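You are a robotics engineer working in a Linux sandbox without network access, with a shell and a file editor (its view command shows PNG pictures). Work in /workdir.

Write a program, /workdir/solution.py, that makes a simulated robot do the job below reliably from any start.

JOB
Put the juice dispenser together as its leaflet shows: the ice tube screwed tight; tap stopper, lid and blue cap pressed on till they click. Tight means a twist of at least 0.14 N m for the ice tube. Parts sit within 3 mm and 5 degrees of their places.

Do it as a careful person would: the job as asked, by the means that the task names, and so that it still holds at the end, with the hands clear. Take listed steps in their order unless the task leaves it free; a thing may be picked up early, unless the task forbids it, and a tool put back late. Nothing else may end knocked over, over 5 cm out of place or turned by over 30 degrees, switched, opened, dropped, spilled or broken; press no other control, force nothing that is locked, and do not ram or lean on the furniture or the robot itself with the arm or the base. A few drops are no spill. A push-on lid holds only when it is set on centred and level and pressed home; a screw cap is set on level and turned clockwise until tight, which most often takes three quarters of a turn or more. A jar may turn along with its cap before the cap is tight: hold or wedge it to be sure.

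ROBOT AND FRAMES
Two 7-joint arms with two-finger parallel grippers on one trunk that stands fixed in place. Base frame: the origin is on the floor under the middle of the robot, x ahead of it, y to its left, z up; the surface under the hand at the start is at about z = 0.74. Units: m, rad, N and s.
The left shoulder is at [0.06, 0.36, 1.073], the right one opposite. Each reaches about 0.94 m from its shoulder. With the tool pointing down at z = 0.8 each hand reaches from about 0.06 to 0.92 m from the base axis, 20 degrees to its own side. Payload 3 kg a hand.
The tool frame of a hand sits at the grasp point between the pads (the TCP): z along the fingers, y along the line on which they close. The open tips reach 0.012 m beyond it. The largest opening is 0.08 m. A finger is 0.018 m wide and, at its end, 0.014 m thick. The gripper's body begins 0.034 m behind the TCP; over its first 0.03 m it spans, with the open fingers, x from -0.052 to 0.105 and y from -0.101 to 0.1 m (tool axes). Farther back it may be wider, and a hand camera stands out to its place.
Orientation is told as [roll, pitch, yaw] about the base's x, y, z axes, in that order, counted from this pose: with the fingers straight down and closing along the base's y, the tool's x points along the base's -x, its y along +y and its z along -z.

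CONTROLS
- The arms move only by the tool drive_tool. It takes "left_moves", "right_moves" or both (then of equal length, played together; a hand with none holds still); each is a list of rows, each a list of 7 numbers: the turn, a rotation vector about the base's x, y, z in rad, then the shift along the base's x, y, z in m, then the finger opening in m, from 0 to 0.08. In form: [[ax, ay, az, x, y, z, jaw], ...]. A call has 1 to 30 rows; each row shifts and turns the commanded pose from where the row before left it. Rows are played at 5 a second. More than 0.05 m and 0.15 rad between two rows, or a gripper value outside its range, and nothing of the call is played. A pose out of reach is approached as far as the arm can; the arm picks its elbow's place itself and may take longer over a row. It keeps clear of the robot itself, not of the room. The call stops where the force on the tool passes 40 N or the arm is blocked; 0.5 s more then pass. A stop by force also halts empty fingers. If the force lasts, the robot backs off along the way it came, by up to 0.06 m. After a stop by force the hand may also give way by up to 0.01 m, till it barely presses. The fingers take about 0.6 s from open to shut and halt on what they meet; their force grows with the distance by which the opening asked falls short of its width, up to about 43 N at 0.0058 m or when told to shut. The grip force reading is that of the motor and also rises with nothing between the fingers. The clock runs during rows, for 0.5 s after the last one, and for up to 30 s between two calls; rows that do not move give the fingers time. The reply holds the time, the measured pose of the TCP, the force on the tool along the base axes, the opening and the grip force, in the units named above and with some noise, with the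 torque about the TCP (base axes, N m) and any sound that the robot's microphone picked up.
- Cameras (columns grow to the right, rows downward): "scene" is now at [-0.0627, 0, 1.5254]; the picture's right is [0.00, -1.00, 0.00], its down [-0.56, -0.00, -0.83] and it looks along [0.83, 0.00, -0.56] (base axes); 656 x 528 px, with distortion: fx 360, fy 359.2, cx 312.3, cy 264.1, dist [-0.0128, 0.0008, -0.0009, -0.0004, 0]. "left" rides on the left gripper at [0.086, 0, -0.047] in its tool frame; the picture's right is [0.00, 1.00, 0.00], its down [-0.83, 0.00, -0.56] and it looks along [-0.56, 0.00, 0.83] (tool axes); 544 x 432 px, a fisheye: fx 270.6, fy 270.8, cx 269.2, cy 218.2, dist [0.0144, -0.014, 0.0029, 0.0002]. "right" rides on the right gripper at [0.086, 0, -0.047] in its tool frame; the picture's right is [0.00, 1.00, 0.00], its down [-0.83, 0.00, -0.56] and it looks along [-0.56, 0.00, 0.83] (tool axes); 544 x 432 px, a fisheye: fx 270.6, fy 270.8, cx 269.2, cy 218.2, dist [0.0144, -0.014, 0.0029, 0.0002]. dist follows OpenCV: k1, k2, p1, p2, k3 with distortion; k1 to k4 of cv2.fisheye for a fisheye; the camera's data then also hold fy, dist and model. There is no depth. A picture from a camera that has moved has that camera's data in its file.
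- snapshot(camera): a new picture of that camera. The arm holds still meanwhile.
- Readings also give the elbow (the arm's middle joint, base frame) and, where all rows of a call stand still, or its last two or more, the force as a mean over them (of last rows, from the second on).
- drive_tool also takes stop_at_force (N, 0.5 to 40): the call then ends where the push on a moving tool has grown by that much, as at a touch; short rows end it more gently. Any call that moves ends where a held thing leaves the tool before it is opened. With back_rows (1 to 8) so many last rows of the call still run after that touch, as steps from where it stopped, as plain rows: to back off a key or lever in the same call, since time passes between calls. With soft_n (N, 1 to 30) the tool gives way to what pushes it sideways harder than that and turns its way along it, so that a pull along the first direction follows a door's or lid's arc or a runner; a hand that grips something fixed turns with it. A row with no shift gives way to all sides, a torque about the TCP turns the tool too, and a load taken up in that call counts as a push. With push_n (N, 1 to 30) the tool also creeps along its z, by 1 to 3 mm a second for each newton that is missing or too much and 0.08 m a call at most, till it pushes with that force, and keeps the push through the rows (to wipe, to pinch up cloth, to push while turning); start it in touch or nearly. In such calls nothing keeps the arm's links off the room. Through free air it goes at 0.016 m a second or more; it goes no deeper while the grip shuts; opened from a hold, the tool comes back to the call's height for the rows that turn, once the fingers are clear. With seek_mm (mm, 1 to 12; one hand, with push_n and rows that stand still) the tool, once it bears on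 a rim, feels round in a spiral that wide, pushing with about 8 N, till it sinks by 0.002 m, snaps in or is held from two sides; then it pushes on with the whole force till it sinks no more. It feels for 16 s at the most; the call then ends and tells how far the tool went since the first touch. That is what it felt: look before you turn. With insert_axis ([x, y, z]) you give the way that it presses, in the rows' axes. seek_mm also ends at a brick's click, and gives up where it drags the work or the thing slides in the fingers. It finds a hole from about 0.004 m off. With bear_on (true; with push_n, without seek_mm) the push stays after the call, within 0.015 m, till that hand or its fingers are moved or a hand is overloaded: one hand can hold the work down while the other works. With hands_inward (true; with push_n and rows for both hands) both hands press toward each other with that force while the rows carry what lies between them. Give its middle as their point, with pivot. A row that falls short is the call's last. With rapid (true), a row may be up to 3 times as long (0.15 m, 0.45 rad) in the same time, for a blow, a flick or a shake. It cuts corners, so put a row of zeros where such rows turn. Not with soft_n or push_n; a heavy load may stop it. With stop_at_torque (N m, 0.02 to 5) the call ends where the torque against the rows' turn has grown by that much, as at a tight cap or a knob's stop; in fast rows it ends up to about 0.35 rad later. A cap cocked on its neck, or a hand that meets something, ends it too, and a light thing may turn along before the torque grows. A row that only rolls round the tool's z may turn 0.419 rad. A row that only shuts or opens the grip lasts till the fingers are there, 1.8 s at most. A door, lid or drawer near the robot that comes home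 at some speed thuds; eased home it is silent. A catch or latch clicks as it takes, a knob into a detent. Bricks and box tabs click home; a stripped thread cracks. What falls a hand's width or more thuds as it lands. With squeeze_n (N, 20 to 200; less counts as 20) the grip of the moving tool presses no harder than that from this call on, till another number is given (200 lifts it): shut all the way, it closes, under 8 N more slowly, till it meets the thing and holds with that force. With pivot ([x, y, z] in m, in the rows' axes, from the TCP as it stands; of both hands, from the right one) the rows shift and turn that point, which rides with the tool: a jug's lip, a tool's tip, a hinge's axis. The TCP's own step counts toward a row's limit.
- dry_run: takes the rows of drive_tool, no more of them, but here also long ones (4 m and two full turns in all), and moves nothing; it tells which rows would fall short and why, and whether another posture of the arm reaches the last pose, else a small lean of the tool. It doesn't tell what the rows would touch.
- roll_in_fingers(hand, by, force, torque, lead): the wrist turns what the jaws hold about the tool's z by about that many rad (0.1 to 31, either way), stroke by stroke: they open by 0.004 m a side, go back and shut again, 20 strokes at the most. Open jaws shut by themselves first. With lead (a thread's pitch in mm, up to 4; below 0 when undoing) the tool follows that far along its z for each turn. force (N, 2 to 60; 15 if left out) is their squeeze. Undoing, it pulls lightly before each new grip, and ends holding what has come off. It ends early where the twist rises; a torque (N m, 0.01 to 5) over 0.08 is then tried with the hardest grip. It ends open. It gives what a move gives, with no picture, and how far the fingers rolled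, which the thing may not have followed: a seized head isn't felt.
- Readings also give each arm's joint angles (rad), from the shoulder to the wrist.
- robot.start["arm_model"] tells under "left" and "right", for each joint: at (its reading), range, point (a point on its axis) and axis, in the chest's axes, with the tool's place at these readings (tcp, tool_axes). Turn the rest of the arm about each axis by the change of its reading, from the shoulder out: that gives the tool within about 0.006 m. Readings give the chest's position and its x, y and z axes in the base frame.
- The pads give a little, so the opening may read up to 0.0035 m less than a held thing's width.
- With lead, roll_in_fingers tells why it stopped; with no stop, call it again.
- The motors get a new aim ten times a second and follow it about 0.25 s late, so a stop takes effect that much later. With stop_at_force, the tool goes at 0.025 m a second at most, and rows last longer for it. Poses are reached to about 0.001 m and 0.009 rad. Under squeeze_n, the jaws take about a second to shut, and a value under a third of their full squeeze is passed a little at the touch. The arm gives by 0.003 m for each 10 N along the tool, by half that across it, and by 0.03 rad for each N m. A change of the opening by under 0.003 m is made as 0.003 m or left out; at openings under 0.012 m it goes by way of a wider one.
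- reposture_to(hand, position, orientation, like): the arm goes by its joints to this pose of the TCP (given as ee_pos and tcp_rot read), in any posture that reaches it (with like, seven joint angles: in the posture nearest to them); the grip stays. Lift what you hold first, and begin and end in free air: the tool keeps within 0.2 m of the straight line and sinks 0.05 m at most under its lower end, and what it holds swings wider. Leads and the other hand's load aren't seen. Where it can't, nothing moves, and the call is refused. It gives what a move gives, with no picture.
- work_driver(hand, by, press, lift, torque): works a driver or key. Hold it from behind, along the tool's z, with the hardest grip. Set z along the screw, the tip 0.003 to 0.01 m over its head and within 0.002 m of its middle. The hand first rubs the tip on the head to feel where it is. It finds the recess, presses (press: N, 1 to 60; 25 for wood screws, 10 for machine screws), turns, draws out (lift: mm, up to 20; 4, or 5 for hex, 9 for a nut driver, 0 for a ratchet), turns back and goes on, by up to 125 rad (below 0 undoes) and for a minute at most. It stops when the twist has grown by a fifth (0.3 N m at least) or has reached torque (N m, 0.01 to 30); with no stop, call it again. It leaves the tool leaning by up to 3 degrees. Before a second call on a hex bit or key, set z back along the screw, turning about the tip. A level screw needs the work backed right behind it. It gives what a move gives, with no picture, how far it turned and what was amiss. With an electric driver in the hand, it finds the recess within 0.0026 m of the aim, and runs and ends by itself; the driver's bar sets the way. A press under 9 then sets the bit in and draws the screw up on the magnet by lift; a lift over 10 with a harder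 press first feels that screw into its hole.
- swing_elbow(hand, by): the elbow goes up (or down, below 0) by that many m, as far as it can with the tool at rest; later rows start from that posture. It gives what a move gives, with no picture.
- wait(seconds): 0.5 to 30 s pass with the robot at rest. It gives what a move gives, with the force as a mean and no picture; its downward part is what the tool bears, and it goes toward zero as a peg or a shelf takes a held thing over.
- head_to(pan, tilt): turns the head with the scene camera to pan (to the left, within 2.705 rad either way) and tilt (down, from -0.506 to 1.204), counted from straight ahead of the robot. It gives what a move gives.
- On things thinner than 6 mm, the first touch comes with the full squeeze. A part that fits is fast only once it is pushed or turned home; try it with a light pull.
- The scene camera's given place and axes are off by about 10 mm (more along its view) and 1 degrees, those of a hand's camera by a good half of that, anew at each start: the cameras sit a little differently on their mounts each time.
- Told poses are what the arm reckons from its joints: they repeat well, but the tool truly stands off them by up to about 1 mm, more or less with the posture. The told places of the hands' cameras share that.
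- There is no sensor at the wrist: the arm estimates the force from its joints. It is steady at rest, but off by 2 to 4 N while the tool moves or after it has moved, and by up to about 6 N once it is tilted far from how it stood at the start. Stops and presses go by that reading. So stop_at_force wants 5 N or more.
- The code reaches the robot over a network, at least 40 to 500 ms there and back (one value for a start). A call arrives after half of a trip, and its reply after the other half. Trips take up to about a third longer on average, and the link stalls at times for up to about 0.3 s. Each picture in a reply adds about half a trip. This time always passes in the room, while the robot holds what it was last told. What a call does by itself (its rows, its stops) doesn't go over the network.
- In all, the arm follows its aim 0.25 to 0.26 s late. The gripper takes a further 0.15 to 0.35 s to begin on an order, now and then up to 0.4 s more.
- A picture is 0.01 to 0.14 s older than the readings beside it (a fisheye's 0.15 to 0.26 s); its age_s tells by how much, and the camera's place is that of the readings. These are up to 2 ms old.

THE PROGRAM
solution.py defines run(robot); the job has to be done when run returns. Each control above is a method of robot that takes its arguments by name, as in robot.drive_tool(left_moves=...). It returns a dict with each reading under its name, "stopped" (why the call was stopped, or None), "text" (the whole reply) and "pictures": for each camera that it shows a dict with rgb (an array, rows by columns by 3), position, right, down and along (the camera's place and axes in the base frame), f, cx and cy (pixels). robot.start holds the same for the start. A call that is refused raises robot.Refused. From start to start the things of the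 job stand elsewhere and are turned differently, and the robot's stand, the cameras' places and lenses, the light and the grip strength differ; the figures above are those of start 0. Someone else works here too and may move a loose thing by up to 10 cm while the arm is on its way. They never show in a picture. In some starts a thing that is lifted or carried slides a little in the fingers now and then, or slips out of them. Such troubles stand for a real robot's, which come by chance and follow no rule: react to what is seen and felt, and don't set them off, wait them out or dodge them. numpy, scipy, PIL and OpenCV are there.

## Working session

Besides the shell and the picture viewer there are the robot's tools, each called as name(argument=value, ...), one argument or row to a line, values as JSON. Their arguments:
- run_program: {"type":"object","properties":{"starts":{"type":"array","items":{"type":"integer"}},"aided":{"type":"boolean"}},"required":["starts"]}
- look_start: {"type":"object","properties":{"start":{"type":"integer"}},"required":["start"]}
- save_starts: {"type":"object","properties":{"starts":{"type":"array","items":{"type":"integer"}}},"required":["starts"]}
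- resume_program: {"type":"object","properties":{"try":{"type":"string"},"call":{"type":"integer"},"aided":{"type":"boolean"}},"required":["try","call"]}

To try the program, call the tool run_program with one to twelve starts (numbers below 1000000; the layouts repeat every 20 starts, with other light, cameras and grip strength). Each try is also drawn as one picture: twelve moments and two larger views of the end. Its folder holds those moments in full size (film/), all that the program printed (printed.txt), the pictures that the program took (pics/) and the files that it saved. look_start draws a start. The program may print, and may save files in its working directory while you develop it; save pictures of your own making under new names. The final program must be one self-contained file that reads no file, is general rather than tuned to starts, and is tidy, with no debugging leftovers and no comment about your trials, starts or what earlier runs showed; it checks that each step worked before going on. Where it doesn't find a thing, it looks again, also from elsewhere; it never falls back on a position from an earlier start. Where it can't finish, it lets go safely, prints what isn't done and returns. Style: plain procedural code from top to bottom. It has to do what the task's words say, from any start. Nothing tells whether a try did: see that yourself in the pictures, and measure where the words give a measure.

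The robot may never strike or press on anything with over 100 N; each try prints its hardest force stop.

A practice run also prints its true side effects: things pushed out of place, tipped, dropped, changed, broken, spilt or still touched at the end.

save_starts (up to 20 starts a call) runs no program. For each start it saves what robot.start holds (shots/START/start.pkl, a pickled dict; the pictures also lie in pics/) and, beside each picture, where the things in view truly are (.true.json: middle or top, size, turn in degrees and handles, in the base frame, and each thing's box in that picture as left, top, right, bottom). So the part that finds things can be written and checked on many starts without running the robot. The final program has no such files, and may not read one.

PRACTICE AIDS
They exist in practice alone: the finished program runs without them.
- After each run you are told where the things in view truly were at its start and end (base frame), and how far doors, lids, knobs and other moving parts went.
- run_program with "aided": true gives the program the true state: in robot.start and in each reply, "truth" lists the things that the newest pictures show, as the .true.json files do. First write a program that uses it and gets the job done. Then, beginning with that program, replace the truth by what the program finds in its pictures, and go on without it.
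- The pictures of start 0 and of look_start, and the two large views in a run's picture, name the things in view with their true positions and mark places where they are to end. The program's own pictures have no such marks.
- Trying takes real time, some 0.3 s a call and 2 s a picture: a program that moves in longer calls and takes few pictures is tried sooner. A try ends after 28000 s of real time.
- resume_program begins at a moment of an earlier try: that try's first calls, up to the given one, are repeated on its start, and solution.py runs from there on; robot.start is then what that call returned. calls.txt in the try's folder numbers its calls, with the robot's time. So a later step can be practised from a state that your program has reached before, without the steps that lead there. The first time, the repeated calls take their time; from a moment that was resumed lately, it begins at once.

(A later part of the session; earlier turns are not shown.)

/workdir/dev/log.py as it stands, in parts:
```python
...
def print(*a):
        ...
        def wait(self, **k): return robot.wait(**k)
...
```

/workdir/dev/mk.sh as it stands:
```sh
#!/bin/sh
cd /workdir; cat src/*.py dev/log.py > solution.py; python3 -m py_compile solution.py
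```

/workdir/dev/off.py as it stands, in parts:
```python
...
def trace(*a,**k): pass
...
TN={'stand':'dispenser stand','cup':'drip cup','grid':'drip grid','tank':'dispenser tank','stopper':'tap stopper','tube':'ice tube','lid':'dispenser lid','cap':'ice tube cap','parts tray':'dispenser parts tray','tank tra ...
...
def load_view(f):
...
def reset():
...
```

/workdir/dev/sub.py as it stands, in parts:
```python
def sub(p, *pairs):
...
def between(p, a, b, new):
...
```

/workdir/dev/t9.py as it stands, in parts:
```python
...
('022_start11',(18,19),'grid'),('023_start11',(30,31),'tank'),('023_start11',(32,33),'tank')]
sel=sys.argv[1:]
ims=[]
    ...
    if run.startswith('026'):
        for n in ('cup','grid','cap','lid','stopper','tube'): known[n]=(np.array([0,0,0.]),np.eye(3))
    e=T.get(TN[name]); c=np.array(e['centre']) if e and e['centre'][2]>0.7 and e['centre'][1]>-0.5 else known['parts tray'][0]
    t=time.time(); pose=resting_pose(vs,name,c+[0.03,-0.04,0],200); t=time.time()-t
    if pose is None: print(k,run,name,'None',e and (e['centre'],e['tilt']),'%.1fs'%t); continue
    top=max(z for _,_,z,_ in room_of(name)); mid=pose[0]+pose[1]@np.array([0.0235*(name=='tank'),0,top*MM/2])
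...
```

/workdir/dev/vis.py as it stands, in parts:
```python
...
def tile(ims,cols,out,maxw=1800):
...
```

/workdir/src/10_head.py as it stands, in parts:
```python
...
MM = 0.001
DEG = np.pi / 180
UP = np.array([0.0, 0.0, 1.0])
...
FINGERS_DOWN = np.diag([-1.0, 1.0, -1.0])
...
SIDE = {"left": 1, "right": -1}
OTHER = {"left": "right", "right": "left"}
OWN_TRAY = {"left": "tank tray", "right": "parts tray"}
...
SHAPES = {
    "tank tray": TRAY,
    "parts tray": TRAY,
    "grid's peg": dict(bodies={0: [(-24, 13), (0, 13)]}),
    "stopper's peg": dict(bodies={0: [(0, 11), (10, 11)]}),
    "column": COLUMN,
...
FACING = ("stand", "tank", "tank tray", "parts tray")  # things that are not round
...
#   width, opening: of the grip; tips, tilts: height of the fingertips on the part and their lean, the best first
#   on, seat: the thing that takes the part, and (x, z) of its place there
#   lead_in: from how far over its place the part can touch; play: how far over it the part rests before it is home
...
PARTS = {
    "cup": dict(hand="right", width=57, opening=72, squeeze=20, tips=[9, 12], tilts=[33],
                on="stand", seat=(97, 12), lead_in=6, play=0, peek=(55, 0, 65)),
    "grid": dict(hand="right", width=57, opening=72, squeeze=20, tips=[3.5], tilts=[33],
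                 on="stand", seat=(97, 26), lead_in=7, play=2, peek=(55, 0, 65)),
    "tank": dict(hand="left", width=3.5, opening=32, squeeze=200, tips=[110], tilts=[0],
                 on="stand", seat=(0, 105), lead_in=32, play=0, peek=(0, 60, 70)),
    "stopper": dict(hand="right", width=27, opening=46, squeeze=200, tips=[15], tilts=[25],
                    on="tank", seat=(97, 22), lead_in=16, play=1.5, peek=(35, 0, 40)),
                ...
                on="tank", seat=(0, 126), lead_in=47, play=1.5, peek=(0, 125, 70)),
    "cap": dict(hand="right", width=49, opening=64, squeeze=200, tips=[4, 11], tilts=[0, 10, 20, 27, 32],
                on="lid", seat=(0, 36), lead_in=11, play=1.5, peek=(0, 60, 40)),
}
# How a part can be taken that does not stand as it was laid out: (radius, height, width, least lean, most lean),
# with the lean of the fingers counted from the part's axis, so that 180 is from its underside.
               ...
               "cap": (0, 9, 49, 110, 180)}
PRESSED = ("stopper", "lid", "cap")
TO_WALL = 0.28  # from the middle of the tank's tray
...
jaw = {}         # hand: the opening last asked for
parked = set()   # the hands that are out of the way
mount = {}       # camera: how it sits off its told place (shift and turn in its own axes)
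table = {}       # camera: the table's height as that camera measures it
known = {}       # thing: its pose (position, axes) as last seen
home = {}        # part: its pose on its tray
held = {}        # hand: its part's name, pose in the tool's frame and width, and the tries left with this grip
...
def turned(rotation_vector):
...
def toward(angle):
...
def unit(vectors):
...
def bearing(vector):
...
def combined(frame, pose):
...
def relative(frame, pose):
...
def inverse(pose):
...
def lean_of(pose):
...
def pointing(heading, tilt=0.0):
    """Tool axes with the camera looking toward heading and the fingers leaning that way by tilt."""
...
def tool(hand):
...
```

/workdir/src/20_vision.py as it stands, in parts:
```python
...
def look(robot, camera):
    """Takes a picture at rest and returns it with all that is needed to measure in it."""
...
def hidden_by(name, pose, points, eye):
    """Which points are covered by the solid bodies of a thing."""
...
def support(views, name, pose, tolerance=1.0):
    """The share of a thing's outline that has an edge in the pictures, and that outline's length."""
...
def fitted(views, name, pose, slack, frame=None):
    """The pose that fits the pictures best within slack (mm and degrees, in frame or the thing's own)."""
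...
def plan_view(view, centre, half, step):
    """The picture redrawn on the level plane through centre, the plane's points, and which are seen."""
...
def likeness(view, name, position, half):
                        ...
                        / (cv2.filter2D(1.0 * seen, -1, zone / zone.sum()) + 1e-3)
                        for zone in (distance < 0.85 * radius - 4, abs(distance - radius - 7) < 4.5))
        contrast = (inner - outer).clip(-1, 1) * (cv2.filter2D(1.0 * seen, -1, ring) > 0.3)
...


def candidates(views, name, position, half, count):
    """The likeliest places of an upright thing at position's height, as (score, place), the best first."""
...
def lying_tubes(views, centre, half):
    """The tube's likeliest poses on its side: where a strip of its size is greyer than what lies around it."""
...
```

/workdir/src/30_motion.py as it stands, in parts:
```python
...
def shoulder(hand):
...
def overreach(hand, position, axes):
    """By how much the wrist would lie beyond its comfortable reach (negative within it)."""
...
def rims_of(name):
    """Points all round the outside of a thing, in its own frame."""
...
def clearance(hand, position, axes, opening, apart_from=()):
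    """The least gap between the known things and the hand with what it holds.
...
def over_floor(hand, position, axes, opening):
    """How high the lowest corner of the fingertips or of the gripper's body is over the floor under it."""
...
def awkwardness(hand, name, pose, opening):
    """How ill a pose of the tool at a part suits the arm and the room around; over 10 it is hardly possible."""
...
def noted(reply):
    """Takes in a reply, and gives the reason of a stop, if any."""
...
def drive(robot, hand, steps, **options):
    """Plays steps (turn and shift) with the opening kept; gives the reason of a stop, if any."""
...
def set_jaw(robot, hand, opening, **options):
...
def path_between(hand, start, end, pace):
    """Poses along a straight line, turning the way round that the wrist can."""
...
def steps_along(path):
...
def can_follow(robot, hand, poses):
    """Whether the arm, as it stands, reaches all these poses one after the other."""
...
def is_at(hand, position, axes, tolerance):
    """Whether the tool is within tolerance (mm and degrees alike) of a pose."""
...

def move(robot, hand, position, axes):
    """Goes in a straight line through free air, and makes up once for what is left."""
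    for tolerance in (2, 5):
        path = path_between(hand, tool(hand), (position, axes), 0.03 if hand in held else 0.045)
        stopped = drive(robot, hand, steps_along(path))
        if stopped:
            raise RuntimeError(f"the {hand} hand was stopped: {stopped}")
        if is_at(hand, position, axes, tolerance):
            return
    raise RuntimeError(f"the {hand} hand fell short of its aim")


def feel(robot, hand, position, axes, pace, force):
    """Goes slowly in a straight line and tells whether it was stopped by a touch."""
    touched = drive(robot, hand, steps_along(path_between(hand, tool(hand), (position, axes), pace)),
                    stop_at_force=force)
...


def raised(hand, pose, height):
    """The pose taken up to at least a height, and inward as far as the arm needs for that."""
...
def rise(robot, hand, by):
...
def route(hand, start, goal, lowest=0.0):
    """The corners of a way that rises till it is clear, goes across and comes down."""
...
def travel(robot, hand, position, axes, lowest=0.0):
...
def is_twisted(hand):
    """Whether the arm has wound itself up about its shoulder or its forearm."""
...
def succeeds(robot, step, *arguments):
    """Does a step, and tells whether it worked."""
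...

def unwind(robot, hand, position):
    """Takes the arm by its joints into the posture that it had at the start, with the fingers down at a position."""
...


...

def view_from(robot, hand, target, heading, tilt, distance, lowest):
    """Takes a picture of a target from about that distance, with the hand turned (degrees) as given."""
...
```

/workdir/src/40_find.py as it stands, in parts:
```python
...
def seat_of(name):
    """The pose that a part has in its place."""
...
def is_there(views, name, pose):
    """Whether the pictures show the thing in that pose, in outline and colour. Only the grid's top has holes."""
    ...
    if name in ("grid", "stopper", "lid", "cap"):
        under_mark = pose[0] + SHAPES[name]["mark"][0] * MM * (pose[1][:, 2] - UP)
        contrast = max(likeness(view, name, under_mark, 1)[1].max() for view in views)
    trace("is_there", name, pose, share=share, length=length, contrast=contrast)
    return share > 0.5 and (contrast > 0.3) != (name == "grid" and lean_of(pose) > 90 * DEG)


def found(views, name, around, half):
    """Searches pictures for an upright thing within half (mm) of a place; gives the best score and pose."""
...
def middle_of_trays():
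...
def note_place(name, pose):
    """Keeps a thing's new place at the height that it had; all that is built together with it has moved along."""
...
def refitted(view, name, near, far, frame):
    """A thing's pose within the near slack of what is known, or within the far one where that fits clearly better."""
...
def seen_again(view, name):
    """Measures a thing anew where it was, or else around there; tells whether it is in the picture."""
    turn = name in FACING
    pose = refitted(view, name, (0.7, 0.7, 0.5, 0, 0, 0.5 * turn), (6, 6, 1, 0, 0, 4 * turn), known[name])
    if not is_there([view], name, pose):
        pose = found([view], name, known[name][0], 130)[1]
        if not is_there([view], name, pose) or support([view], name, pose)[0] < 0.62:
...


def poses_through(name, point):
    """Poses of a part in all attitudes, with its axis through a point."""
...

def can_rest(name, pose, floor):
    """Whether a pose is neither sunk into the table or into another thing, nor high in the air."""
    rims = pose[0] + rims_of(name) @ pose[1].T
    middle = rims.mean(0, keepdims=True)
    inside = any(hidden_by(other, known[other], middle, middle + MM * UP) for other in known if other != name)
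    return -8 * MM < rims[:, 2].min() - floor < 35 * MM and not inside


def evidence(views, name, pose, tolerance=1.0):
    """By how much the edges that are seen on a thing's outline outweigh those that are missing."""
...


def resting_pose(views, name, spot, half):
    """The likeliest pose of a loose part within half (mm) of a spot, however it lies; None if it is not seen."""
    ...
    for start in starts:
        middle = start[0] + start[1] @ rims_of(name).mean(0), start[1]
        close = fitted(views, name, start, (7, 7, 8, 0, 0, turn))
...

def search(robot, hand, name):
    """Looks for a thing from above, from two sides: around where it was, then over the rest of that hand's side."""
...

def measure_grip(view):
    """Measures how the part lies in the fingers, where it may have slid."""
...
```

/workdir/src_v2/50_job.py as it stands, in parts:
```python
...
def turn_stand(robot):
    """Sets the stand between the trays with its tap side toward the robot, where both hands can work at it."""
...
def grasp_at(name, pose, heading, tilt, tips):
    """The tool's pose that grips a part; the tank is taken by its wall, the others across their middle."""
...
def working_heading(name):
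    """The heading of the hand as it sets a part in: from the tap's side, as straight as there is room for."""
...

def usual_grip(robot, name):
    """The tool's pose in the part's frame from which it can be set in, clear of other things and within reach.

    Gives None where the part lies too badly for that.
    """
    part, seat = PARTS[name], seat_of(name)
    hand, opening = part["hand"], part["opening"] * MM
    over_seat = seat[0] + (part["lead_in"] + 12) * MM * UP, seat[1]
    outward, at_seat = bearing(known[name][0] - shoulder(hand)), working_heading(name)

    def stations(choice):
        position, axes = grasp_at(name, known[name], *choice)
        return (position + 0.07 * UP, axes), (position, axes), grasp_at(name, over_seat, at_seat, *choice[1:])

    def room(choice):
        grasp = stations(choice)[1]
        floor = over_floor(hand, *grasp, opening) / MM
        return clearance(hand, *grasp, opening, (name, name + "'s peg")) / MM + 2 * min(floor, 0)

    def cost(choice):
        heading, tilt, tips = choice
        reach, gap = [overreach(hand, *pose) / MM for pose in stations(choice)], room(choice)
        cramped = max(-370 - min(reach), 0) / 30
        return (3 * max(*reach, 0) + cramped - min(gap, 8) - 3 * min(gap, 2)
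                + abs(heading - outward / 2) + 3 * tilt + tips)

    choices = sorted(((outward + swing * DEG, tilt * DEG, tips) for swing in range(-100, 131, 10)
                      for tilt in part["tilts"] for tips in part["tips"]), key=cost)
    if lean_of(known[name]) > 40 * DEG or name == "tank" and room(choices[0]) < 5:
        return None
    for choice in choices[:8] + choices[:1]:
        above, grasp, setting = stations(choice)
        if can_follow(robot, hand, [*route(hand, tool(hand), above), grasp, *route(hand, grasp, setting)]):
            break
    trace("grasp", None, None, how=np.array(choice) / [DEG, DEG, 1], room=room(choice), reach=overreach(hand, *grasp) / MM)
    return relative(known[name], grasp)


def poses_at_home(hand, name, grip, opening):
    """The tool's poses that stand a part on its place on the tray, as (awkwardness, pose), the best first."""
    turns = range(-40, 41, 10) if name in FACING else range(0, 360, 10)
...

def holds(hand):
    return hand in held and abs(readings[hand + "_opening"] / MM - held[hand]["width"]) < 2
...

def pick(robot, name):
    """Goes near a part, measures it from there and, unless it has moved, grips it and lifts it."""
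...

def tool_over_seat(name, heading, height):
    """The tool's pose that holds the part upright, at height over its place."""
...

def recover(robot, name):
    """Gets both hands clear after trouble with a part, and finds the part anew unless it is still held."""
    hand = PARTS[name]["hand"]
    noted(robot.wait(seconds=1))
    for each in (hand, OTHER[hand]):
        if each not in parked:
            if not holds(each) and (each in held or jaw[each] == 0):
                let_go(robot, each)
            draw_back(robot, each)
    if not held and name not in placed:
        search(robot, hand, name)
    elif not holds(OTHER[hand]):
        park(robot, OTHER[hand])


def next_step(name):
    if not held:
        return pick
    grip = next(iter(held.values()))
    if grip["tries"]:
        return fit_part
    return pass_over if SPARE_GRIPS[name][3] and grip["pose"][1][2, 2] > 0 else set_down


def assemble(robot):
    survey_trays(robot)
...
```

```bash
cd /workdir; cat > /tmp/e.py <<'E'
exec(open('dev/sub.py').read())
sub('src/10_head.py',
 ('tips=[15], tilts=[25],','tips=[15], tilts=[25, 50],'),
 ('tips=[4, 11], tilts=[0, 10, 20, 27, 32],','tips=[4, 11], tilts=[0, 10, 20, 27, 32, 38],'))
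between('src/10_head.py','# How a part can be taken that','TIGHT =','''# How the left hand takes a part that has fallen over: (radius, height, width, least lean, most lean), with the lean
# of the fingers counted from the part's axis, so that 180 is from its underside.
SPARE_GRIPS = {"cup": (0, 10, 57, 155, 180), "grid": (0, 9, 57, 155, 180), "tank": (59.7, 122, 3.5, 0, 50),
               "stopper": (0, 3, 12.6, 155, 180), "tube": (0, 144, 39.5, 0, 90), "lid": (54.5, 4, 5.7, 160, 180),
               "cap": (0, 9, 49, 155, 180)}
# The left tool's place and orientation as it passes a part to the right one, and postures with the elbows kept in.
OFFER_AT, OFFER_TURN = [0.52, 0.0, 1.18], [-90 * DEG, -45 * DEG, 0.0]
PASSING = {"left": [0.33, -0.07, 0.04, 2.27, 1.8, 1.27, -1.45], "right": [0.28, -0.35, 0.0, 2.4, 1.55, 0.9, 0.3]}
PRESSED = ("stopper", "lid", "cap")
TO_WALL = 0.28  # from the middle of the tank's tray
''')
between('src/30_motion.py','def move(','def feel','''def move(robot, hand, position, axes):
    """Goes in a straight line, gently where that leads close to a thing, and makes up once for what is left."""
    for tolerance in (2, 5):
        path = path_between(hand, tool(hand), (position, axes), 0.03 if hand in held else 0.045)
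        gaps = [clearance(hand, *pose, jaw[hand]) for pose in path]
        care = dict(stop_at_force=15) if min(gaps) < min(4 * MM, gaps[0] - MM) else {}
        stopped = drive(robot, hand, steps_along(path), **care)
        if stopped:
            raise RuntimeError(f"the {hand} hand was stopped: {stopped}")
        if is_at(hand, position, axes, tolerance):
            return
    raise RuntimeError(f"the {hand} hand fell short of its aim")


''')
between('src/30_motion.py','def unwind','def view_from','''def swing_arm(robot, hand, position, orientation, posture):
    """Takes the tool to a pose by the arm's joints, which end as near to a posture as they can."""
    parked.discard(hand)
    stopped = noted(robot.reposture_to(hand=hand, position=[*map(float, position)],
                                       orientation=[*map(float, orientation)], like=posture))
    if stopped:
        raise RuntimeError(f"the {hand} hand was stopped: {stopped}")


def park(robot, hand):
    """Takes a hand up and out of the way, and unwinds its arm to the posture that it had at the start."""
    if hand in parked:
        return
    tray = known.get(OWN_TRAY[hand])
    outward = max(tray[0][1] * SIDE[hand] + 0.08, 0.38) if tray else 0.42
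    position = np.array([0.4, outward * SIDE[hand], 1.1])
    unwound = position, np.zeros(3), robot.start[hand + "_joint angles"]
    is_high = tool(hand)[0][2] > 1.15 and is_twisted(hand)
    if is_high or not succeeds(robot, travel, hand, position, pointing(0), 0 if tray else 1.06):
        move(robot, hand, *raised(hand, tool(hand), 1.12))
        swing_arm(robot, hand, *unwound)
    elif is_twisted(hand):
        succeeds(robot, swing_arm, hand, *unwound)
    parked.add(hand)


''')
sub('src/40_find.py',
 ('''    turn = name in FACING
    pose = refitted(view, name, (0.7, 0.7, 0.5, 0, 0, 0.5 * turn), (6, 6, 1, 0, 0, 4 * turn), known[name])
    if not is_there([view], name, pose):
        pose''','''    turn, level = name in FACING, (known[name][0], np.eye(3))
    pose = refitted(view, name, (0.7, 0.7, 0.5, 0, 0, 0.5 * turn), (6, 6, 1, 0, 0, 4 * turn), level)
    if not is_there([view], name, pose):
        if lean_of(pose) > 5 * DEG:
            return False
        pose'''))
between('src/40_find.py','def search','def measure_grip','''def looked_over(robot, hand, target, swing, distance, lowest):
    """Two pictures of a target from above, taken from two sides."""
    return [view_from(robot, hand, target, (heading + swing) * SIDE[hand], tilt, distance, lowest)
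            for heading, tilt in ((10, -15), (-60, -5))]


def search(robot, hand, name):
    """Looks for a thing around where it was, then over the rest of the table; a loose one is then seen from close."""
    tray, built = known[OWN_TRAY[hand]][0], name in ("stand", *placed)
    last = known[name][0] if name in known else tray
    height = (last[2] if built else table[hand]) + SHAPES[name]["mark"][0] * MM / 2
    for spot, swing in ((last, 0), (last, 45), (middle_of_trays(), 0), (tray, 0), (tray, -45)):
        spot = np.array([*spot[:2], height])
        views = looked_over(robot, hand, spot, swing, 0.26, 1.05 if "tank" in placed else 0.98)
        if built:
            pose = found(views, name, np.array([*spot[:2], last[2]]), 200)[1]
            if is_there(views, name, pose) and support(views, name, pose)[0] > 0.6:
                return note_place(name, pose)
        elif pose := resting_pose(views, name, spot, 220):
            known[name] = pose
            views = looked_over(robot, hand, middle_of(name, pose), swing, 0.24 if name in TALL else 0.16, 0)
            if pose := resting_pose(views, name, middle_of(name, pose), 60 if name in TALL else 20):
                trace("resting", name, pose, share=support(views, name, pose)[0], lean=lean_of(pose) / DEG)
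                return known.update({name: pose})
            known.pop(name)
    raise RuntimeError(f"the {name} is nowhere to be seen")


''')
sub('src/40_find.py',
 ('''def can_rest(name, pose, floor):''','''def middle_of(name, pose):
    return pose[0] + pose[1] @ [0, 0, rims_of(name)[:, 2].max() / 2]


def can_rest(name, pose, floor):'''),
 ('''    rims = pose[0] + rims_of(name) @ pose[1].T
    middle = rims.mean(0, keepdims=True)
''','''    rims, middle = pose[0] + rims_of(name) @ pose[1].T, middle_of(name, pose)[None]
'''),
 ("middle = start[0] + start[1] @ rims_of(name).mean(0), start[1]","middle = middle_of(name, start), start[1]"))
sub('src/10_head.py',('PRESSED = (','TALL = ("tank", "tube")\nPRESSED = ('))

between('src/50_job.py','def usual_grip','def poses_at_home','''def usual_grip(robot, name):
    """The tool's pose in the part's frame from which it can be set in, clear of other things and within reach.

    Gives None where the part lies too badly for that.
    """
    part, seat = PARTS[name], seat_of(name)
    hand, opening = part["hand"], part["opening"] * MM
    over_seat = seat[0] + (part["lead_in"] + 12) * MM * UP, seat[1]
    outward, at_seat = bearing(known[name][0] - shoulder(hand)), working_heading(name)
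    fallen = lean_of(known[name]) > 5 * DEG

    def stations(choice):
        position, axes = grasp_at(name, known[name], *choice)
        return (position + 0.07 * UP, axes), (position, axes), grasp_at(name, over_seat, at_seat, *choice[1:])

    def room(choice):
        grasp = stations(choice)[1]
        floor = over_floor(hand, *grasp, opening) / MM
        return min(clearance(hand, *grasp, opening, (name, name + "'s peg")) / MM, 8 + 3 * floor)

    def cost(choice):
        heading, tilt, tips = choice
        reach, gap = [overreach(hand, *pose) / MM for pose in stations(choice)], room(choice)
        cramped = max(-370 - min(reach), 0) / 30
        return (3 * max(*reach, 0) + cramped - min(gap, 8) - 3 * min(gap, 2)
                + abs(heading - outward / 2) + 3 * tilt + tips)

    swings = range(-135, 225, 3) if fallen else range(-100, 131, 10)
    choices = sorted(((outward + swing * DEG, tilt * DEG, tips) for swing in swings
                      for tilt in part["tilts"] + part.get("if_fallen", []) * fallen for tips in part["tips"]), key=cost)
    if (fallen or name == "tank") and room(choices[0]) < 0:
        return None
    for choice in choices[:8] + choices[:1]:
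        above, grasp, setting = stations(choice)
        if can_follow(robot, hand, [*route(hand, tool(hand), above), grasp, *route(hand, grasp, setting)]):
            break
    trace("grasp", None, None, how=np.array(choice) / [DEG, DEG, 1], room=room(choice), reach=overreach(hand, *grasp) / MM)
    return relative(known[name], grasp)


''')
sub('src/10_head.py',
 ('tips=[15], tilts=[25, 50],','tips=[15], tilts=[25], if_fallen=[50],'),
 ('tips=[4, 11], tilts=[0, 10, 20, 27, 32, 38],','tips=[4, 11], tilts=[0, 10, 20, 27, 32],'),
 ('on="lid", seat=(0, 36), lead_in=11, play=1.5, peek=(0, 60, 40)),','if_fallen=[38], on="lid", seat=(0, 36), lead_in=11, play=1.5, peek=(0, 60, 40)),'),
 ('#   on, seat:','#   if_fallen: further leans, for a part that lies on its side\n#   on, seat:'))
between('src/50_job.py','def poses_at_home','def holds','''def pose_at_home(name, grip, opening):
    """The tool's best pose that stands a part on its place on the tray, and how awkward that is."""
    turns = range(-40, 41, 10) if name in FACING else range(0, 360, 10)
    poses = [combined((home[name][0], turned(turn * DEG * UP) @ home[name][1]), grip) for turn in turns]
    return min(((pose, awkwardness(PARTS[name]["hand"], name, pose, opening)) for pose in poses), key=lambda each: each[1])


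def spare_grip(robot, name):
    """The left tool's pose, in the part's frame, that best takes a part which has fallen over."""
    hand, (radius, height, width, least, most) = "left", SPARE_GRIPS[name]
    opening = (width + 16) * MM
    level = bearing(np.cross(known[name][1][:, 2], UP) @ known[name][1])
    choices = []
    for around in level + np.arange(0, 360, 15) * DEG:
        for lean in np.outer(np.arange(least, most + 1, 5), (DEG, -DEG)).flat:
            for heading in (around - np.pi / 2, around + np.pi / 2)[:2 if radius else 1]:
                grip = (radius * toward(around) + height * UP) * MM, pointing(heading, lean)
                position, axes = combined(known[name], grip)
                if axes[2, 2] < -0.6:
                    short = np.clip((MM - over_floor(hand, position, axes, opening)) / -axes[2, 2], 0, 12 * MM)
                    pose = position - short * axes[:, 2], axes
                    cost = awkwardness(hand, name, pose, opening) + 0.3 * short / MM + 8 * abs(axes[2, 1]) * (not radius)
                    choices.append((cost, relative(known[name], pose)))
    choices = sorted(choices, key=lambda choice: choice[0])[:30]
    if name in TALL:
        choices.sort(key=lambda choice: choice[0] + pose_at_home(name, choice[1], opening)[1])
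    for cost, grip in choices[:10]:
        position, axes = combined(known[name], grip)
        before = position - 0.07 * axes[:, 2], axes
        trace("spare", hand, None, cost=cost, at=position / MM, z=axes[:, 2] * 10, floor=over_floor(hand, position, axes, opening) / MM, room=clearance(hand, position, axes, opening, (name, name + "'s peg")) / MM)
        if cost < 40 and can_follow(robot, hand, [*route(hand, tool(hand), before), (position, axes)]):
            return grip
    raise RuntimeError(f"the {name} lies where no hand can take it")


''')
between('src/50_job.py','def pick','def tool_over_seat','''def make_ready(robot, hand):
    park(robot, OTHER[hand])
    if is_twisted(hand):
        park(robot, hand)


def pick(robot, name):
    """Goes near a part, measures it from there and, unless it has moved, grips it and lifts it."""
    part = PARTS[name]
    if "tank" not in placed:
        turn_stand(robot)
    if name not in known:
        search(robot, part["hand"], name)
    make_ready(robot, part["hand"])
    if grip := usual_grip(robot, name):
        hand, width, opening, tries = part["hand"], part["width"], part["opening"], 2
        closing = grip[1][:, 1]
        way_out = UP if name == "tank" else unit(np.cross(closing, np.cross(known[name][1][2], closing)))
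    else:
        hand, width, opening, tries = "left", SPARE_GRIPS[name][2], SPARE_GRIPS[name][2] + 16, 0
        make_ready(robot, hand)
        grip = spare_grip(robot, name)
        way_out = -grip[1][:, 2]

    def before(distance):
        return combined(known[name], (grip[0] + distance * way_out, grip[1]))

    jaw[hand] = opening * MM
    travel(robot, hand, *before(0.07))
    if not seen_again(look(robot, hand), name):
        search(robot, part["hand"], name)
    elif is_at(hand, *before(0.07), 8):
        move(robot, hand, *before(0.035))
        close_on(robot, hand, name, grip, width, tries)
        rise(robot, hand, max(part["lead_in"] + 10, 35) * MM)


def pass_over(robot, name):
    """Turns a part over: the left hand, which holds its underside, gives it to the right one high over the table."""
    part = PARTS[name]
    park(robot, "right")
    park(robot, "left")
    swing_arm(robot, "left", OFFER_AT, OFFER_TURN, PASSING["left"])
    measure_grip(look(robot, "left"))
    across = bearing(held["left"]["pose"][1][1])
    grip = grasp_at(name, (np.zeros(3), np.eye(3)), across, part["tilts"][-1] * DEG, part["tips"][0])
    position, axes = combined(known[name], (grip[0] + 0.12 * UP, grip[1]))
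    set_jaw(robot, "right", part["opening"] * MM)
    swing_arm(robot, "right", position, Rotation.from_matrix(axes @ FINGERS_DOWN).as_euler("xyz"), PASSING["right"])
    move(robot, "right", *combined(known[name], (grip[0] + 0.03 * UP, grip[1])))
    close_on(robot, "right", name, grip, part["width"], 2)
    let_go(robot, "left")
    move(robot, "left", tool("left")[0] - 0.08 * known[name][1][:, 2], tool("left")[1])
    park(robot, "left")
    park(robot, "right")


def set_down(robot, name):
    """Stands the held part on its place on the tray, to take it anew from there."""
    hand = next(iter(held))
    opening = (held[hand]["width"] + 16) * MM
    position, axes = pose_at_home(name, inverse(held[hand]["pose"]), opening)[0]
    travel(robot, hand, position + 0.05 * UP, axes, position[2] + 0.05)
    measure_grip(look(robot, hand))
    position, axes = pose_at_home(name, inverse(held[hand]["pose"]), opening)[0]
    move(robot, hand, position + 0.03 * UP, axes)
    feel(robot, hand, position - 4 * MM * UP, axes, 3 * MM, 6)
    trace("set down", name, known[name], proud=(known[name][0] - home[name][0]) / MM)
    let_go(robot, hand)
    known[name] = home[name][0], turned(bearing(known[name][1][:, 0]) * UP)
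    move(robot, hand, *raised(hand, (position - 0.05 * axes[:, 2], axes), position[2] + 0.04))
    rise(robot, hand, 0.03)


''')
between('src/50_job.py','def recover','def assemble','''def recover(robot, name):
    """Gets both hands clear after trouble with a part, and finds the part anew unless it is still held."""
    hand = PARTS[name]["hand"]
    noted(robot.wait(seconds=1))
    for each in (hand, OTHER[hand]):
        if each not in parked:
            if not holds(each) and (each in held or jaw[each] == 0):
                let_go(robot, each)
            draw_back(robot, each)
    make_ready(robot, hand)
    if not held and name not in placed:
        search(robot, hand, name)


def next_step(name):
    hand = PARTS[name]["hand"]
    if hand not in held:
        return pass_over if held else pick
    return fit_part if held[hand]["tries"] else set_down


''')
E
python3 /tmp/e.py; python3 - <<'E'
import sys; sys.path.insert(0,'/workdir/dev')
import os; os.chdir('/workdir')
exec(open('dev/sub.py').read())
sub('dev/t9.py',("""        for n in ('cup','grid','cap','lid','stopper','tube'): known[n]=(np.array([0,0,0.]),np.eye(3))
""","""        for n in ('cup','grid','cap','lid','stopper','tube'):
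            known[n]=(np.array([0,0,0.]),np.eye(3))
            if TN[n] in T and T[TN[n]]['tilt']>170: known[n]=(np.array([*T[TN[n]]['centre'][:2],T[TN[n]]['foot_top_z'][1]]),turned([np.pi,0,0]))
"""))
E
cd /workdir; python3 dev/t9.py
```

```text
0 026_start4 cup err [ 0.18  0.75 -0.78] lean 180/180 share 0.81 len 279 13.2s
1 026_start4 grid None ([0.403, -0.154, 0.749], 180) 11.3s
2 026_start4 grid None ([0.403, -0.154, 0.749], 180) 12.1s
3 026_start4 cap err [-1.07  0.72  1.12] lean 180/180 share 0.84 len 527 13.6s
4 026_start4 lid err [ 0.49  1.06 -0.71] lean 177/177 share 0.76 len 1378 11.7s
5 026_start4 tube err [-0.15 -0.22 -1.25] lean 90/90 share 0.82 len 750 13.3s
6 026_start16 grid err [-0.68 -0.05 -4.1 ] lean 180/180 share 0.76 len 439 11.7s
7 026_start16 cap err [-1.01 -0.58 -3.66] lean 180/180 share 0.65 len 336 13.4s
8 026_start16 stopper err [ 3.06 -1.38 10.13] lean 166/18 share 0.68 len 175 13.7s
9 026_start16 stopper err [-1.93  0.93  0.42] lean 30/18 share 0.83 len 162 13.2s
10 026_start16 lid err [ 11.29 149.45 -25.78] lean 30/81 share 0.61 len 188 8.7s
11 026_start16 tube err [ 0.01 -0.14 -0.83] lean 91/90 share 0.86 len 743 11.6s
12 026_start16 cup err [-82.55  61.19  16.01] lean 24/0 share 0.70 len 408 10.1s
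13 026_start4 stopper None ([0.508, -0.673, 0.754], 90) 11.7s
14 022_start11 grid None ([0.288, -0.168, 0.755], 161) 4.3s
15 023_start11 tank err [ 1.34 -3.82  0.91] lean 11/11 share 0.84 len 2425 26.7s
16 023_start11 tank err [ 1.64 -3.99  0.73] lean 11/11 share 0.85 len 3092 26.4s
```

```bash
cd /workdir; sed -i 's/^sel=sys.argv\[1:\]/import off\nif "-v" in sys.argv: off.trace=lambda tag,n,p,**k: print("     ",tag,p[0]*1000,round(lean_of(p)\/DEG),{a:round(float(b),2) for a,b in k.items()})\nsel=sys.argv[1:]/' dev/t9.py; python3 dev/t9.py 1 2 14 -v 2>&1 | head -40; python3 - <<'E'
import sys; sys.path.insert(0,'dev')
from off import *
ims=[]
for f in ('022_start11/view018','022_start11/view019','026_start4/view029','026_start4/view030'):
    v=load_view(f'runs/{f}.pkl'); reset(); mount.update(v['mount'])
    e=[e for e in v['truth'] if e['name']==TN['grid']]
    ims.append(v['rgb'][::-1,::-1,::-1].copy())
    if e:
        im,_,_=plan_view(v,np.array(e[0]['centre']),0.045,MM); im=((im/16)**2-4).clip(0,255).astype(np.uint8)[:,:,::-1]
        ims[-1][:182,:182]=cv2.resize(im,(182,182),interpolation=cv2.INTER_NEAREST)
tile(ims,2,'dev/a.png')
E
```

```text
1 026_start4 grid None ([0.403, -0.154, 0.749], 180) 10.0s
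      is_there [ 401.97 -153.36  753.86] 180 {'share': 0.87, 'length': 654.36, 'contrast': 0.72}
      is_there [ 401.95 -153.33  753.75] 180 {'share': 0.87, 'length': 654.16, 'contrast': 0.72}
      is_there [ 402.13 -152.94  753.08] 177 {'share': 0.88, 'length': 654.11, 'contrast': 0.73}
      is_there [ 402.11 -152.93  753.  ] 177 {'share': 0.88, 'length': 652.66, 'contrast': 0.73}
      is_there [ 401.99 -152.96  753.04] 178 {'share': 0.88, 'length': 651.67, 'contrast': 0.73}
      is_there [ 402.05 -152.8   752.66] 177 {'share': 0.88, 'length': 651.71, 'contrast': 0.73}
      is_there [ 401.45 -153.9   751.62] 172 {'share': 0.84, 'length': 664.09, 'contrast': 0.74}
      is_there [ 402.79 -153.01  750.35] 170 {'share': 0.84, 'length': 661.42, 'contrast': 0.75}
      is_there [ 402.83 -153.24  749.98] 169 {'share': 0.84, 'length': 663.92, 'contrast': 0.75}
      is_there [ 402.86 -152.97  752.04] 172 {'share': 0.84, 'length': 657.92, 'contrast': 0.73}
      is_there [ 402.26 -153.86  738.12] 0 {'share': 0.87, 'length': 392.94, 'contrast': 0.27}
      is_there [ 402.29 -153.91  738.33] 0 {'share': 0.87, 'length': 393.17, 'contrast': 0.26}
      is_there [ 403.56 -154.45  751.73] 162 {'share': 0.78, 'length': 682.19, 'contrast': 0.68}
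      is_there [ 402.27 -153.67  738.27] 1 {'share': 0.88, 'length': 392.38, 'contrast': 0.28}
      is_there [ 402.89 -154.88  741.22] 4 {'share': 0.85, 'length': 393.59, 'contrast': -0.03}
2 026_start4 grid None ([0.403, -0.154, 0.749], 180) 10.9s
      is_there [394.82 148.56 760.33] 8 {'share': 0.67, 'length': 115.68, 'contrast': 0.09}
14 022_start11 grid None ([0.288, -0.168, 0.755], 161) 4.5s
Traceback (most recent call last):
  File "/workdir/dev/t9.py", line 25, in <module>
    tile(ims,6,'dev/a.png')
    ~~~~^^^^^^^^^^^^^^^^^^^
  File "/workdir/dev/vis.py", line 59, in tile
    h=max(i.shape[0] for i in ims); w=max(i.shape[1] for i in ims); rows=(len(ims)+cols-1)//cols
ValueError: max() iterable argument is empty
```

View /workdir/dev/a.png

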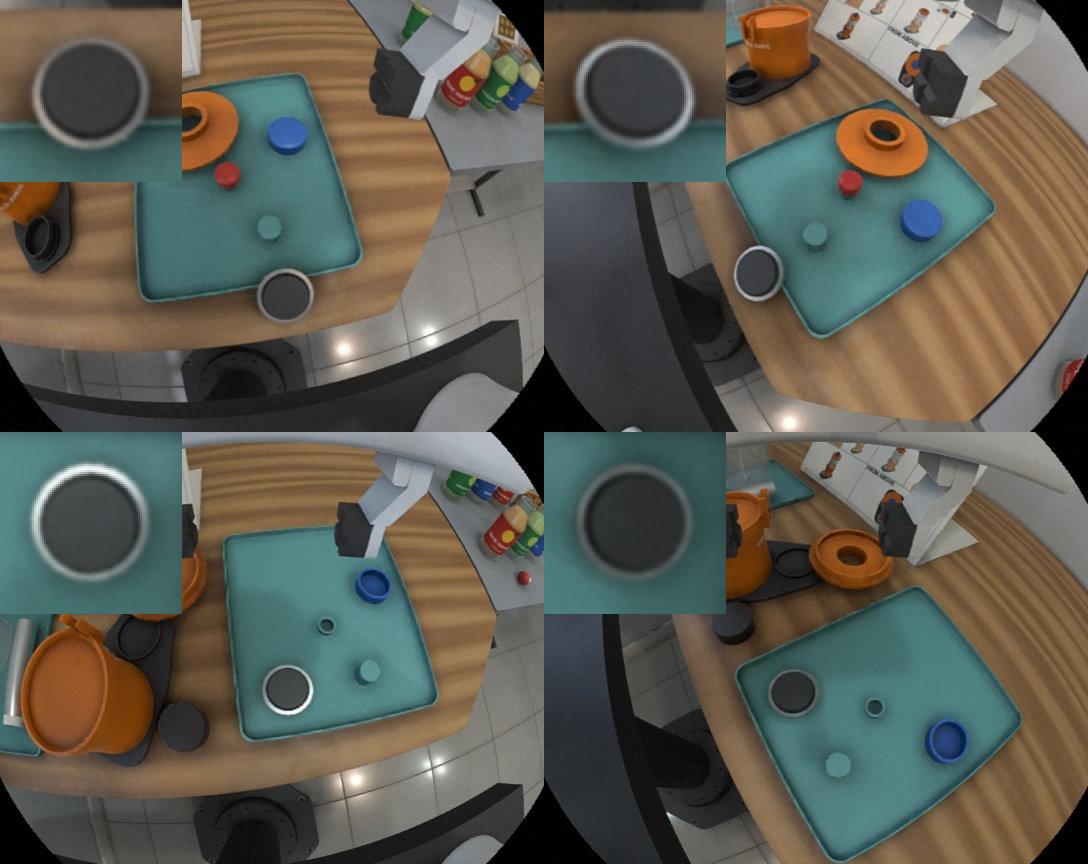

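```bash
cd /workdir; cat > /tmp/e.py <<'E'
exec(open('dev/sub.py').read())
sub('src/40_find.py',
 ('''        under_mark = pose[0] + SHAPES[name]["mark"][0] * MM * (pose[1][:, 2] - UP)
''','''        axis = pose[1][:, 2]
        under_mark = pose[0] + SHAPES[name]["mark"][0] * MM * (axis * (1 + axis[2]) / 2 - UP)
'''))
between('src/40_find.py','def can_rest','def evidence','''def is_taken(point, name):
    """Whether a point lies inside a known thing other than the named one."""
    return any(hidden_by(other, known[other], point[None], point + MM * UP)[0] for other in known if other != name)


def can_rest(name, pose, floor):
    """Whether a pose is neither sunk into the table or into another thing, nor high in the air."""
    lowest = pose[0][2] + (rims_of(name) @ pose[1][2]).min()
    return -8 * MM < lowest - floor < 35 * MM and not is_taken(middle_of(name, pose), name)


''')
between('src/40_find.py','def resting_pose','def looked_over','''def likely_marks(views, name, spot, half):
    """Up to six separate points, at various heights, where a loose part's marking circle may be."""
    floor, mark = table[views[0]["camera"]], SHAPES[name]["mark"][0]
    spots = [each for level in sorted({10 - mark, 22 - mark, 2, 14, 28})
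             for each in candidates(views, name, np.array([*spot[:2], floor + level * MM]), half, 5)]
    points = []
    for _, position in sorted(spots, key=lambda each: -each[0]):
        point = position + mark * MM * UP
        if not is_taken(point - 4 * MM * UP, name) and all(np.linalg.norm(point - other) > 11 * MM for other in points):
            points.append(point)
    return points[:6]


def resting_pose(views, name, spot, half):
    """The likeliest pose of a loose part within half (mm) of a spot, however it lies; None if it is not seen."""
    floor, turn = table[views[0]["camera"]], 6 * (name in FACING)
    starts = lying_tubes(views, np.array([*spot[:2], floor + 24 * MM]), (half + 105) * MM) if name == "tube" else []
    for point in likely_marks(views, name, spot, half):
        poses = [pose for pose in poses_through(name, point) if can_rest(name, pose, floor)]
        poses.sort(key=lambda pose: -evidence(views, name, pose, 3))
        for low, high, count in ((0, 15, 1), (15, 165, 4), (165, 181, 1)):
            starts += [pose for pose in poses if low <= lean_of(pose) / DEG < high][:count]
    seat = fitted(views, name, seat_of(name), (4, 4, 4, 5, 5, turn))
    results = [(evidence(views, name, seat), seat)]
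    for start in starts:
        level = fitted(views, name, start, (7, 7, 8, 0, 0, turn))
        leaning = fitted(views, name, start, (10, 10, 10, 20, 20, turn), (middle_of(name, start), start[1]))
        leaning = fitted(views, name, leaning, (3, 3, 3, 6, 6, turn))
        results += [(evidence(views, name, pose) * (1.1 if abs(pose[1][2, 2]) > 0.9999 else 1), pose)
                    for pose in (level, leaning) if can_rest(name, pose, floor)]
    for _, pose in sorted(results, key=lambda result: -result[0]):
        if support(views, name, pose)[0] > 0.6 and is_there(views, name, pose):
            return pose
    return None


''')
sub('src/20_vision.py',('distance < 0.85 * radius - 4','distance < 0.65 * radius'))
E
python3 /tmp/e.py; python3 dev/t9.py; python3 dev/t10.py | tail -5
```

```text
0 026_start4 cup err [ 0.18  0.75 -0.78] lean 180/180 share 0.81 len 279 13.6s
1 026_start4 grid err [-0.28 -0.07  0.76] lean 180/180 share 0.87 len 742 16.9s
2 026_start4 grid err [-1.11  0.77 -1.21] lean 180/180 share 0.87 len 653 17.6s
3 026_start4 cap err [-0.98  0.67  0.94] lean 180/180 share 0.84 len 526 18.5s
4 026_start4 lid err [ 0.49  1.06 -0.71] lean 177/177 share 0.76 len 1378 10.3s
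5 026_start4 tube err [-0.14 -0.1  -1.32] lean 90/90 share 0.85 len 750 14.9s
6 026_start16 grid err [-0.68 -0.05 -4.1 ] lean 180/180 share 0.76 len 439 19.3s
7 026_start16 cap err [-3.14 -1.3   0.88] lean 166/180 share 0.66 len 329 16.7s
8 026_start16 stopper err [ 3.5  -1.65  7.94] lean 164/18 share 0.68 len 172 15.4s
9 026_start16 stopper err [-0.24  0.39 -0.7 ] lean 14/18 share 0.86 len 160 16.4s
10 026_start16 lid err [ 0.12 -1.   -9.77] lean 70/81 share 0.67 len 814 11.8s
11 026_start16 tube err [ 0.01 -0.14 -0.83] lean 91/90 share 0.86 len 743 14.7s
12 026_start16 cup err [-82.55  61.19  16.01] lean 24/0 share 0.70 len 408 17.3s
13 026_start4 stopper None ([0.508, -0.673, 0.754], 90) 17.6s
14 022_start11 grid err [-0.31 -0.02  0.12] lean 160/161 share 0.84 len 799 17.0s
15 023_start11 tank err [ 1.34 -3.82  0.91] lean 11/11 share 0.84 len 2425 28.6s
16 023_start11 tank err [ 1.64 -3.99  0.73] lean 11/11 share 0.85 len 3092 28.6s
grid 66 [0.2  0.24 0.43 0.9  1.   1.  ]
stopper 68 [0.54 0.62 0.67 0.92 1.   1.  ]
lid 109 [0. 0. 1. 1. 1. 1.]
cap 60 [0.48 0.5  0.55 0.73 0.98 1.  ]
flipped 12 [-0.38 -0.38 -0.37 -0.17 -0.06 -0.06]
```

```bash
cd /workdir; sed -i 's/(contrast > 0.3) != /(contrast > 0.2) != /' src/40_find.py; cat > dev/lab3.py <<'E'

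# ---- lab: knocks parts over once, after their first pick
_pick = pick
_plan = dict(PLAN)
def _flip(robot, name):
    r, h, w, _, _ = SPARE_GRIPS[name]
    park(robot, 'left'); park(robot, 'right')
    measure_grip(look(robot, 'right'))
    heading = bearing(-held['right']['pose'][1][0])
    back = {'cup': 6, 'grid': 11, 'cap': 5, 'stopper': 0, 'lid': 0}[name]
    y = toward(heading); z = UP
    grip = (r * y + (h - back) * UP) * MM, np.column_stack([np.cross(y, z), y, z])
    offer = np.array(OFFER_AT), Rotation.from_euler('xyz', OFFER_TURN).as_matrix() @ FINGERS_DOWN
    p, a = combined(combined(offer, inverse(grip)), inverse(held['right']['pose']))
    swing_arm(robot, 'right', p, Rotation.from_matrix(a @ FINGERS_DOWN).as_euler('xyz'), PASSING['right'])
    set_jaw(robot, 'left', (w + 16) * MM)
    swing_arm(robot, 'left', offer[0] + [0, 0.12, 0], OFFER_TURN, PASSING['left'])
    move(robot, 'left', *combined(known[name], (grip[0] - 0.03 * UP, grip[1])))
    close_on(robot, 'left', name, grip, w, 0)
    let_go(robot, 'right')
    move(robot, 'right', tool('right')[0] + 0.08 * known[name][1][:, 2], tool('right')[1])
    park(robot, 'right'); park(robot, 'left')
    top = rims_of(name)[:, 2].max()
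    spot = home['lid' if name in ('lid', 'cap') else 'cup'][0] + (top + 0.002) * UP
    poses = [combined((spot, turned(t * DEG * UP) @ turned([np.pi, 0, 0])), grip) for t in range(0, 360, 10)]
    p, a = min(poses, key=lambda q: awkwardness('left', name, q, (w + 16) * MM))
    travel(robot, 'left', p + 0.04 * UP, a); feel(robot, 'left', p, a, 4 * MM, 6)
    let_go(robot, 'left'); rise(robot, 'left', 0.08)
def _side(robot, name):
    hand = PARTS[name]['hand']
    if name == 'tube':
        travel(robot, hand, known['tank tray'][0] + [-0.05, -0.03, 0.148], pointing(0.2, -28 * DEG), 0.93)
    else:
        spot = home['lid' if name == 'cap' else 'cup'][0]
        travel(robot, hand, spot + [0.01, -0.01, 0.027 if name == 'stopper' else 0.045], pointing(0.6, (-50 if name == 'stopper' else -57) * DEG), 0.86)
    set_jaw(robot, hand, 0.075)
def _toss(robot, name):
    hand = PARTS[name]['hand']; p, a = tool(hand)
    travel(robot, hand, p + 0.4 * (seat_of(name)[0] - p) * [1, 1, 0] * (hand == 'right') + 0.03 * UP, a)
    set_jaw(robot, hand, 0.08)
def pick(robot, name):
    _pick(robot, name)
    if held and name in _plan:
        mode = _plan.pop(name); print('  LAB', name, mode)
        {'flip': _flip, 'side': _side, 'toss': _toss}[mode](robot, name)
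        raise RuntimeError('LAB dropped the ' + name)
E
cat > dev/mk3.sh <<'E'
#!/bin/sh
( cat src/*.py dev/log.py; echo "PLAN = $1"; cat dev/lab3.py ) > solution.py
E
sh dev/mk3.sh "dict(cup='flip',grid='flip',stopper='side',tube='side',lid='flip',cap='flip')"; python3 -c "import solution"; python3 -m pyflakes solution.py 2>/dev/null | head
```

```text
(no output)
```

run_program(
  starts=[24,36],
  aided=true,
)

```text
start 24: the program ran to its end; ended at 114 s after 57 calls; force stops 0; side effects: none; picture: runs/027_start24/film.png
truly, at the start (base frame, m): dispenser stand middle [0.445, 0.05, 0.808], turned 64.0 degrees; drip cup middle [0.403, -0.154, 0.754], turned -92.0 degrees; drip grid middle [0.403, -0.249, 0.773], turned -92.0 degrees; dispenser tank middle [0.522, 0.366, 0.811], turned -92.0 degrees; tap stopper middle [0.472, -0.216, 0.759], turned -92.0 degrees; ice tube middle [0.581, 0.244, 0.828], turned -92.0 degrees; dispenser lid middle [0.561, -0.176, 0.759], turned -92.0 degrees; ice tube cap middle [0.519, -0.298, 0.753], turned -92.0 degrees; dispenser parts tray middle [0.492, -0.222, 0.754], turned -92.0 degrees; dispenser leaflet middle [0.771, 0.14, 0.873], turned -92.0 degrees; ripe mango bottle middle [0.585, -0.61, 0.814], turned -40.0 degrees
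truly, at the end (base frame, m): dispenser stand middle [0.438, 0.052, 0.808], turned -66.0 degrees; drip cup middle [0.403, -0.154, 0.754], turned -92.0 degrees; drip grid middle [0.403, -0.249, 0.773], turned -92.0 degrees; dispenser tank middle [0.522, 0.366, 0.811], turned -92.0 degrees; tap stopper middle [0.472, -0.216, 0.759], turned -92.0 degrees; ice tube middle [0.581, 0.244, 0.828], turned -92.0 degrees; dispenser lid middle [0.561, -0.176, 0.759], turned -92.0 degrees; ice tube cap middle [0.519, -0.298, 0.753], turned -92.0 degrees; dispenser tank tray middle [0.499, 0.327, 0.747], turned -92.0 degrees; dispenser parts tray middle [0.492, -0.222, 0.754], turned -92.0 degrees; ripe mango bottle middle [0.585, -0.61, 0.814], turned -40.0 degrees
TypeError: can't multiply sequence by non-int of type 'numpy.bool'

start 36: the program ran to its end; ended at 105 s after 59 calls; force stops 0; side effects: none; picture: runs/027_start36/film.png
truly, at the start (base frame, m): dispenser stand middle [0.498, 0.131, 0.808], turned 65.0 degrees; drip cup middle [0.407, -0.089, 0.754], turned -90.0 degrees; drip grid middle [0.409, -0.184, 0.773], turned -90.0 degrees; dispenser tank middle [0.497, 0.436, 0.811], turned -90.0 degrees; tap stopper middle [0.477, -0.149, 0.759], turned -90.0 degrees; ice tube middle [0.56, 0.316, 0.828], turned -90.0 degrees; dispenser lid middle [0.565, -0.106, 0.759], turned -90.0 degrees; ice tube cap middle [0.527, -0.229, 0.753], turned -90.0 degrees; dispenser parts tray middle [0.497, -0.154, 0.754], turned -90.0 degrees; dispenser leaflet middle [0.801, 0.078, 0.873], turned -95.0 degrees; dispenser tank tray middle [0.475, 0.397, 0.747], turned -90.0 degrees; ripe mango bottle middle [0.585, -0.56, 0.814], turned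 -40.0 degrees
truly, at the end (base frame, m): dispenser stand middle [0.493, 0.124, 0.808], turned -66.0 degrees; drip cup middle [0.407, -0.089, 0.754], turned -90.0 degrees; drip grid middle [0.409, -0.184, 0.773], turned -90.0 degrees; dispenser tank middle [0.497, 0.436, 0.811], turned -90.0 degrees; tap stopper middle [0.477, -0.149, 0.759], turned -90.0 degrees; ice tube middle [0.56, 0.316, 0.828], turned -90.0 degrees; dispenser lid middle [0.565, -0.106, 0.759], turned -90.0 degrees; ice tube cap middle [0.527, -0.229, 0.753], turned -90.0 degrees; dispenser tank tray middle [0.475, 0.397, 0.747], turned -90.0 degrees; ripe mango bottle middle [0.585, -0.56, 0.814], turned -40.0 degrees; dispenser parts tray middle [0.497, -0.154, 0.754], turned -90.0 degrees; green mango bottle middle [0.585, -0.645, 0.814], turned -15.0 degrees
TypeError: can't multiply sequence by non-int of type 'numpy.bool'
```

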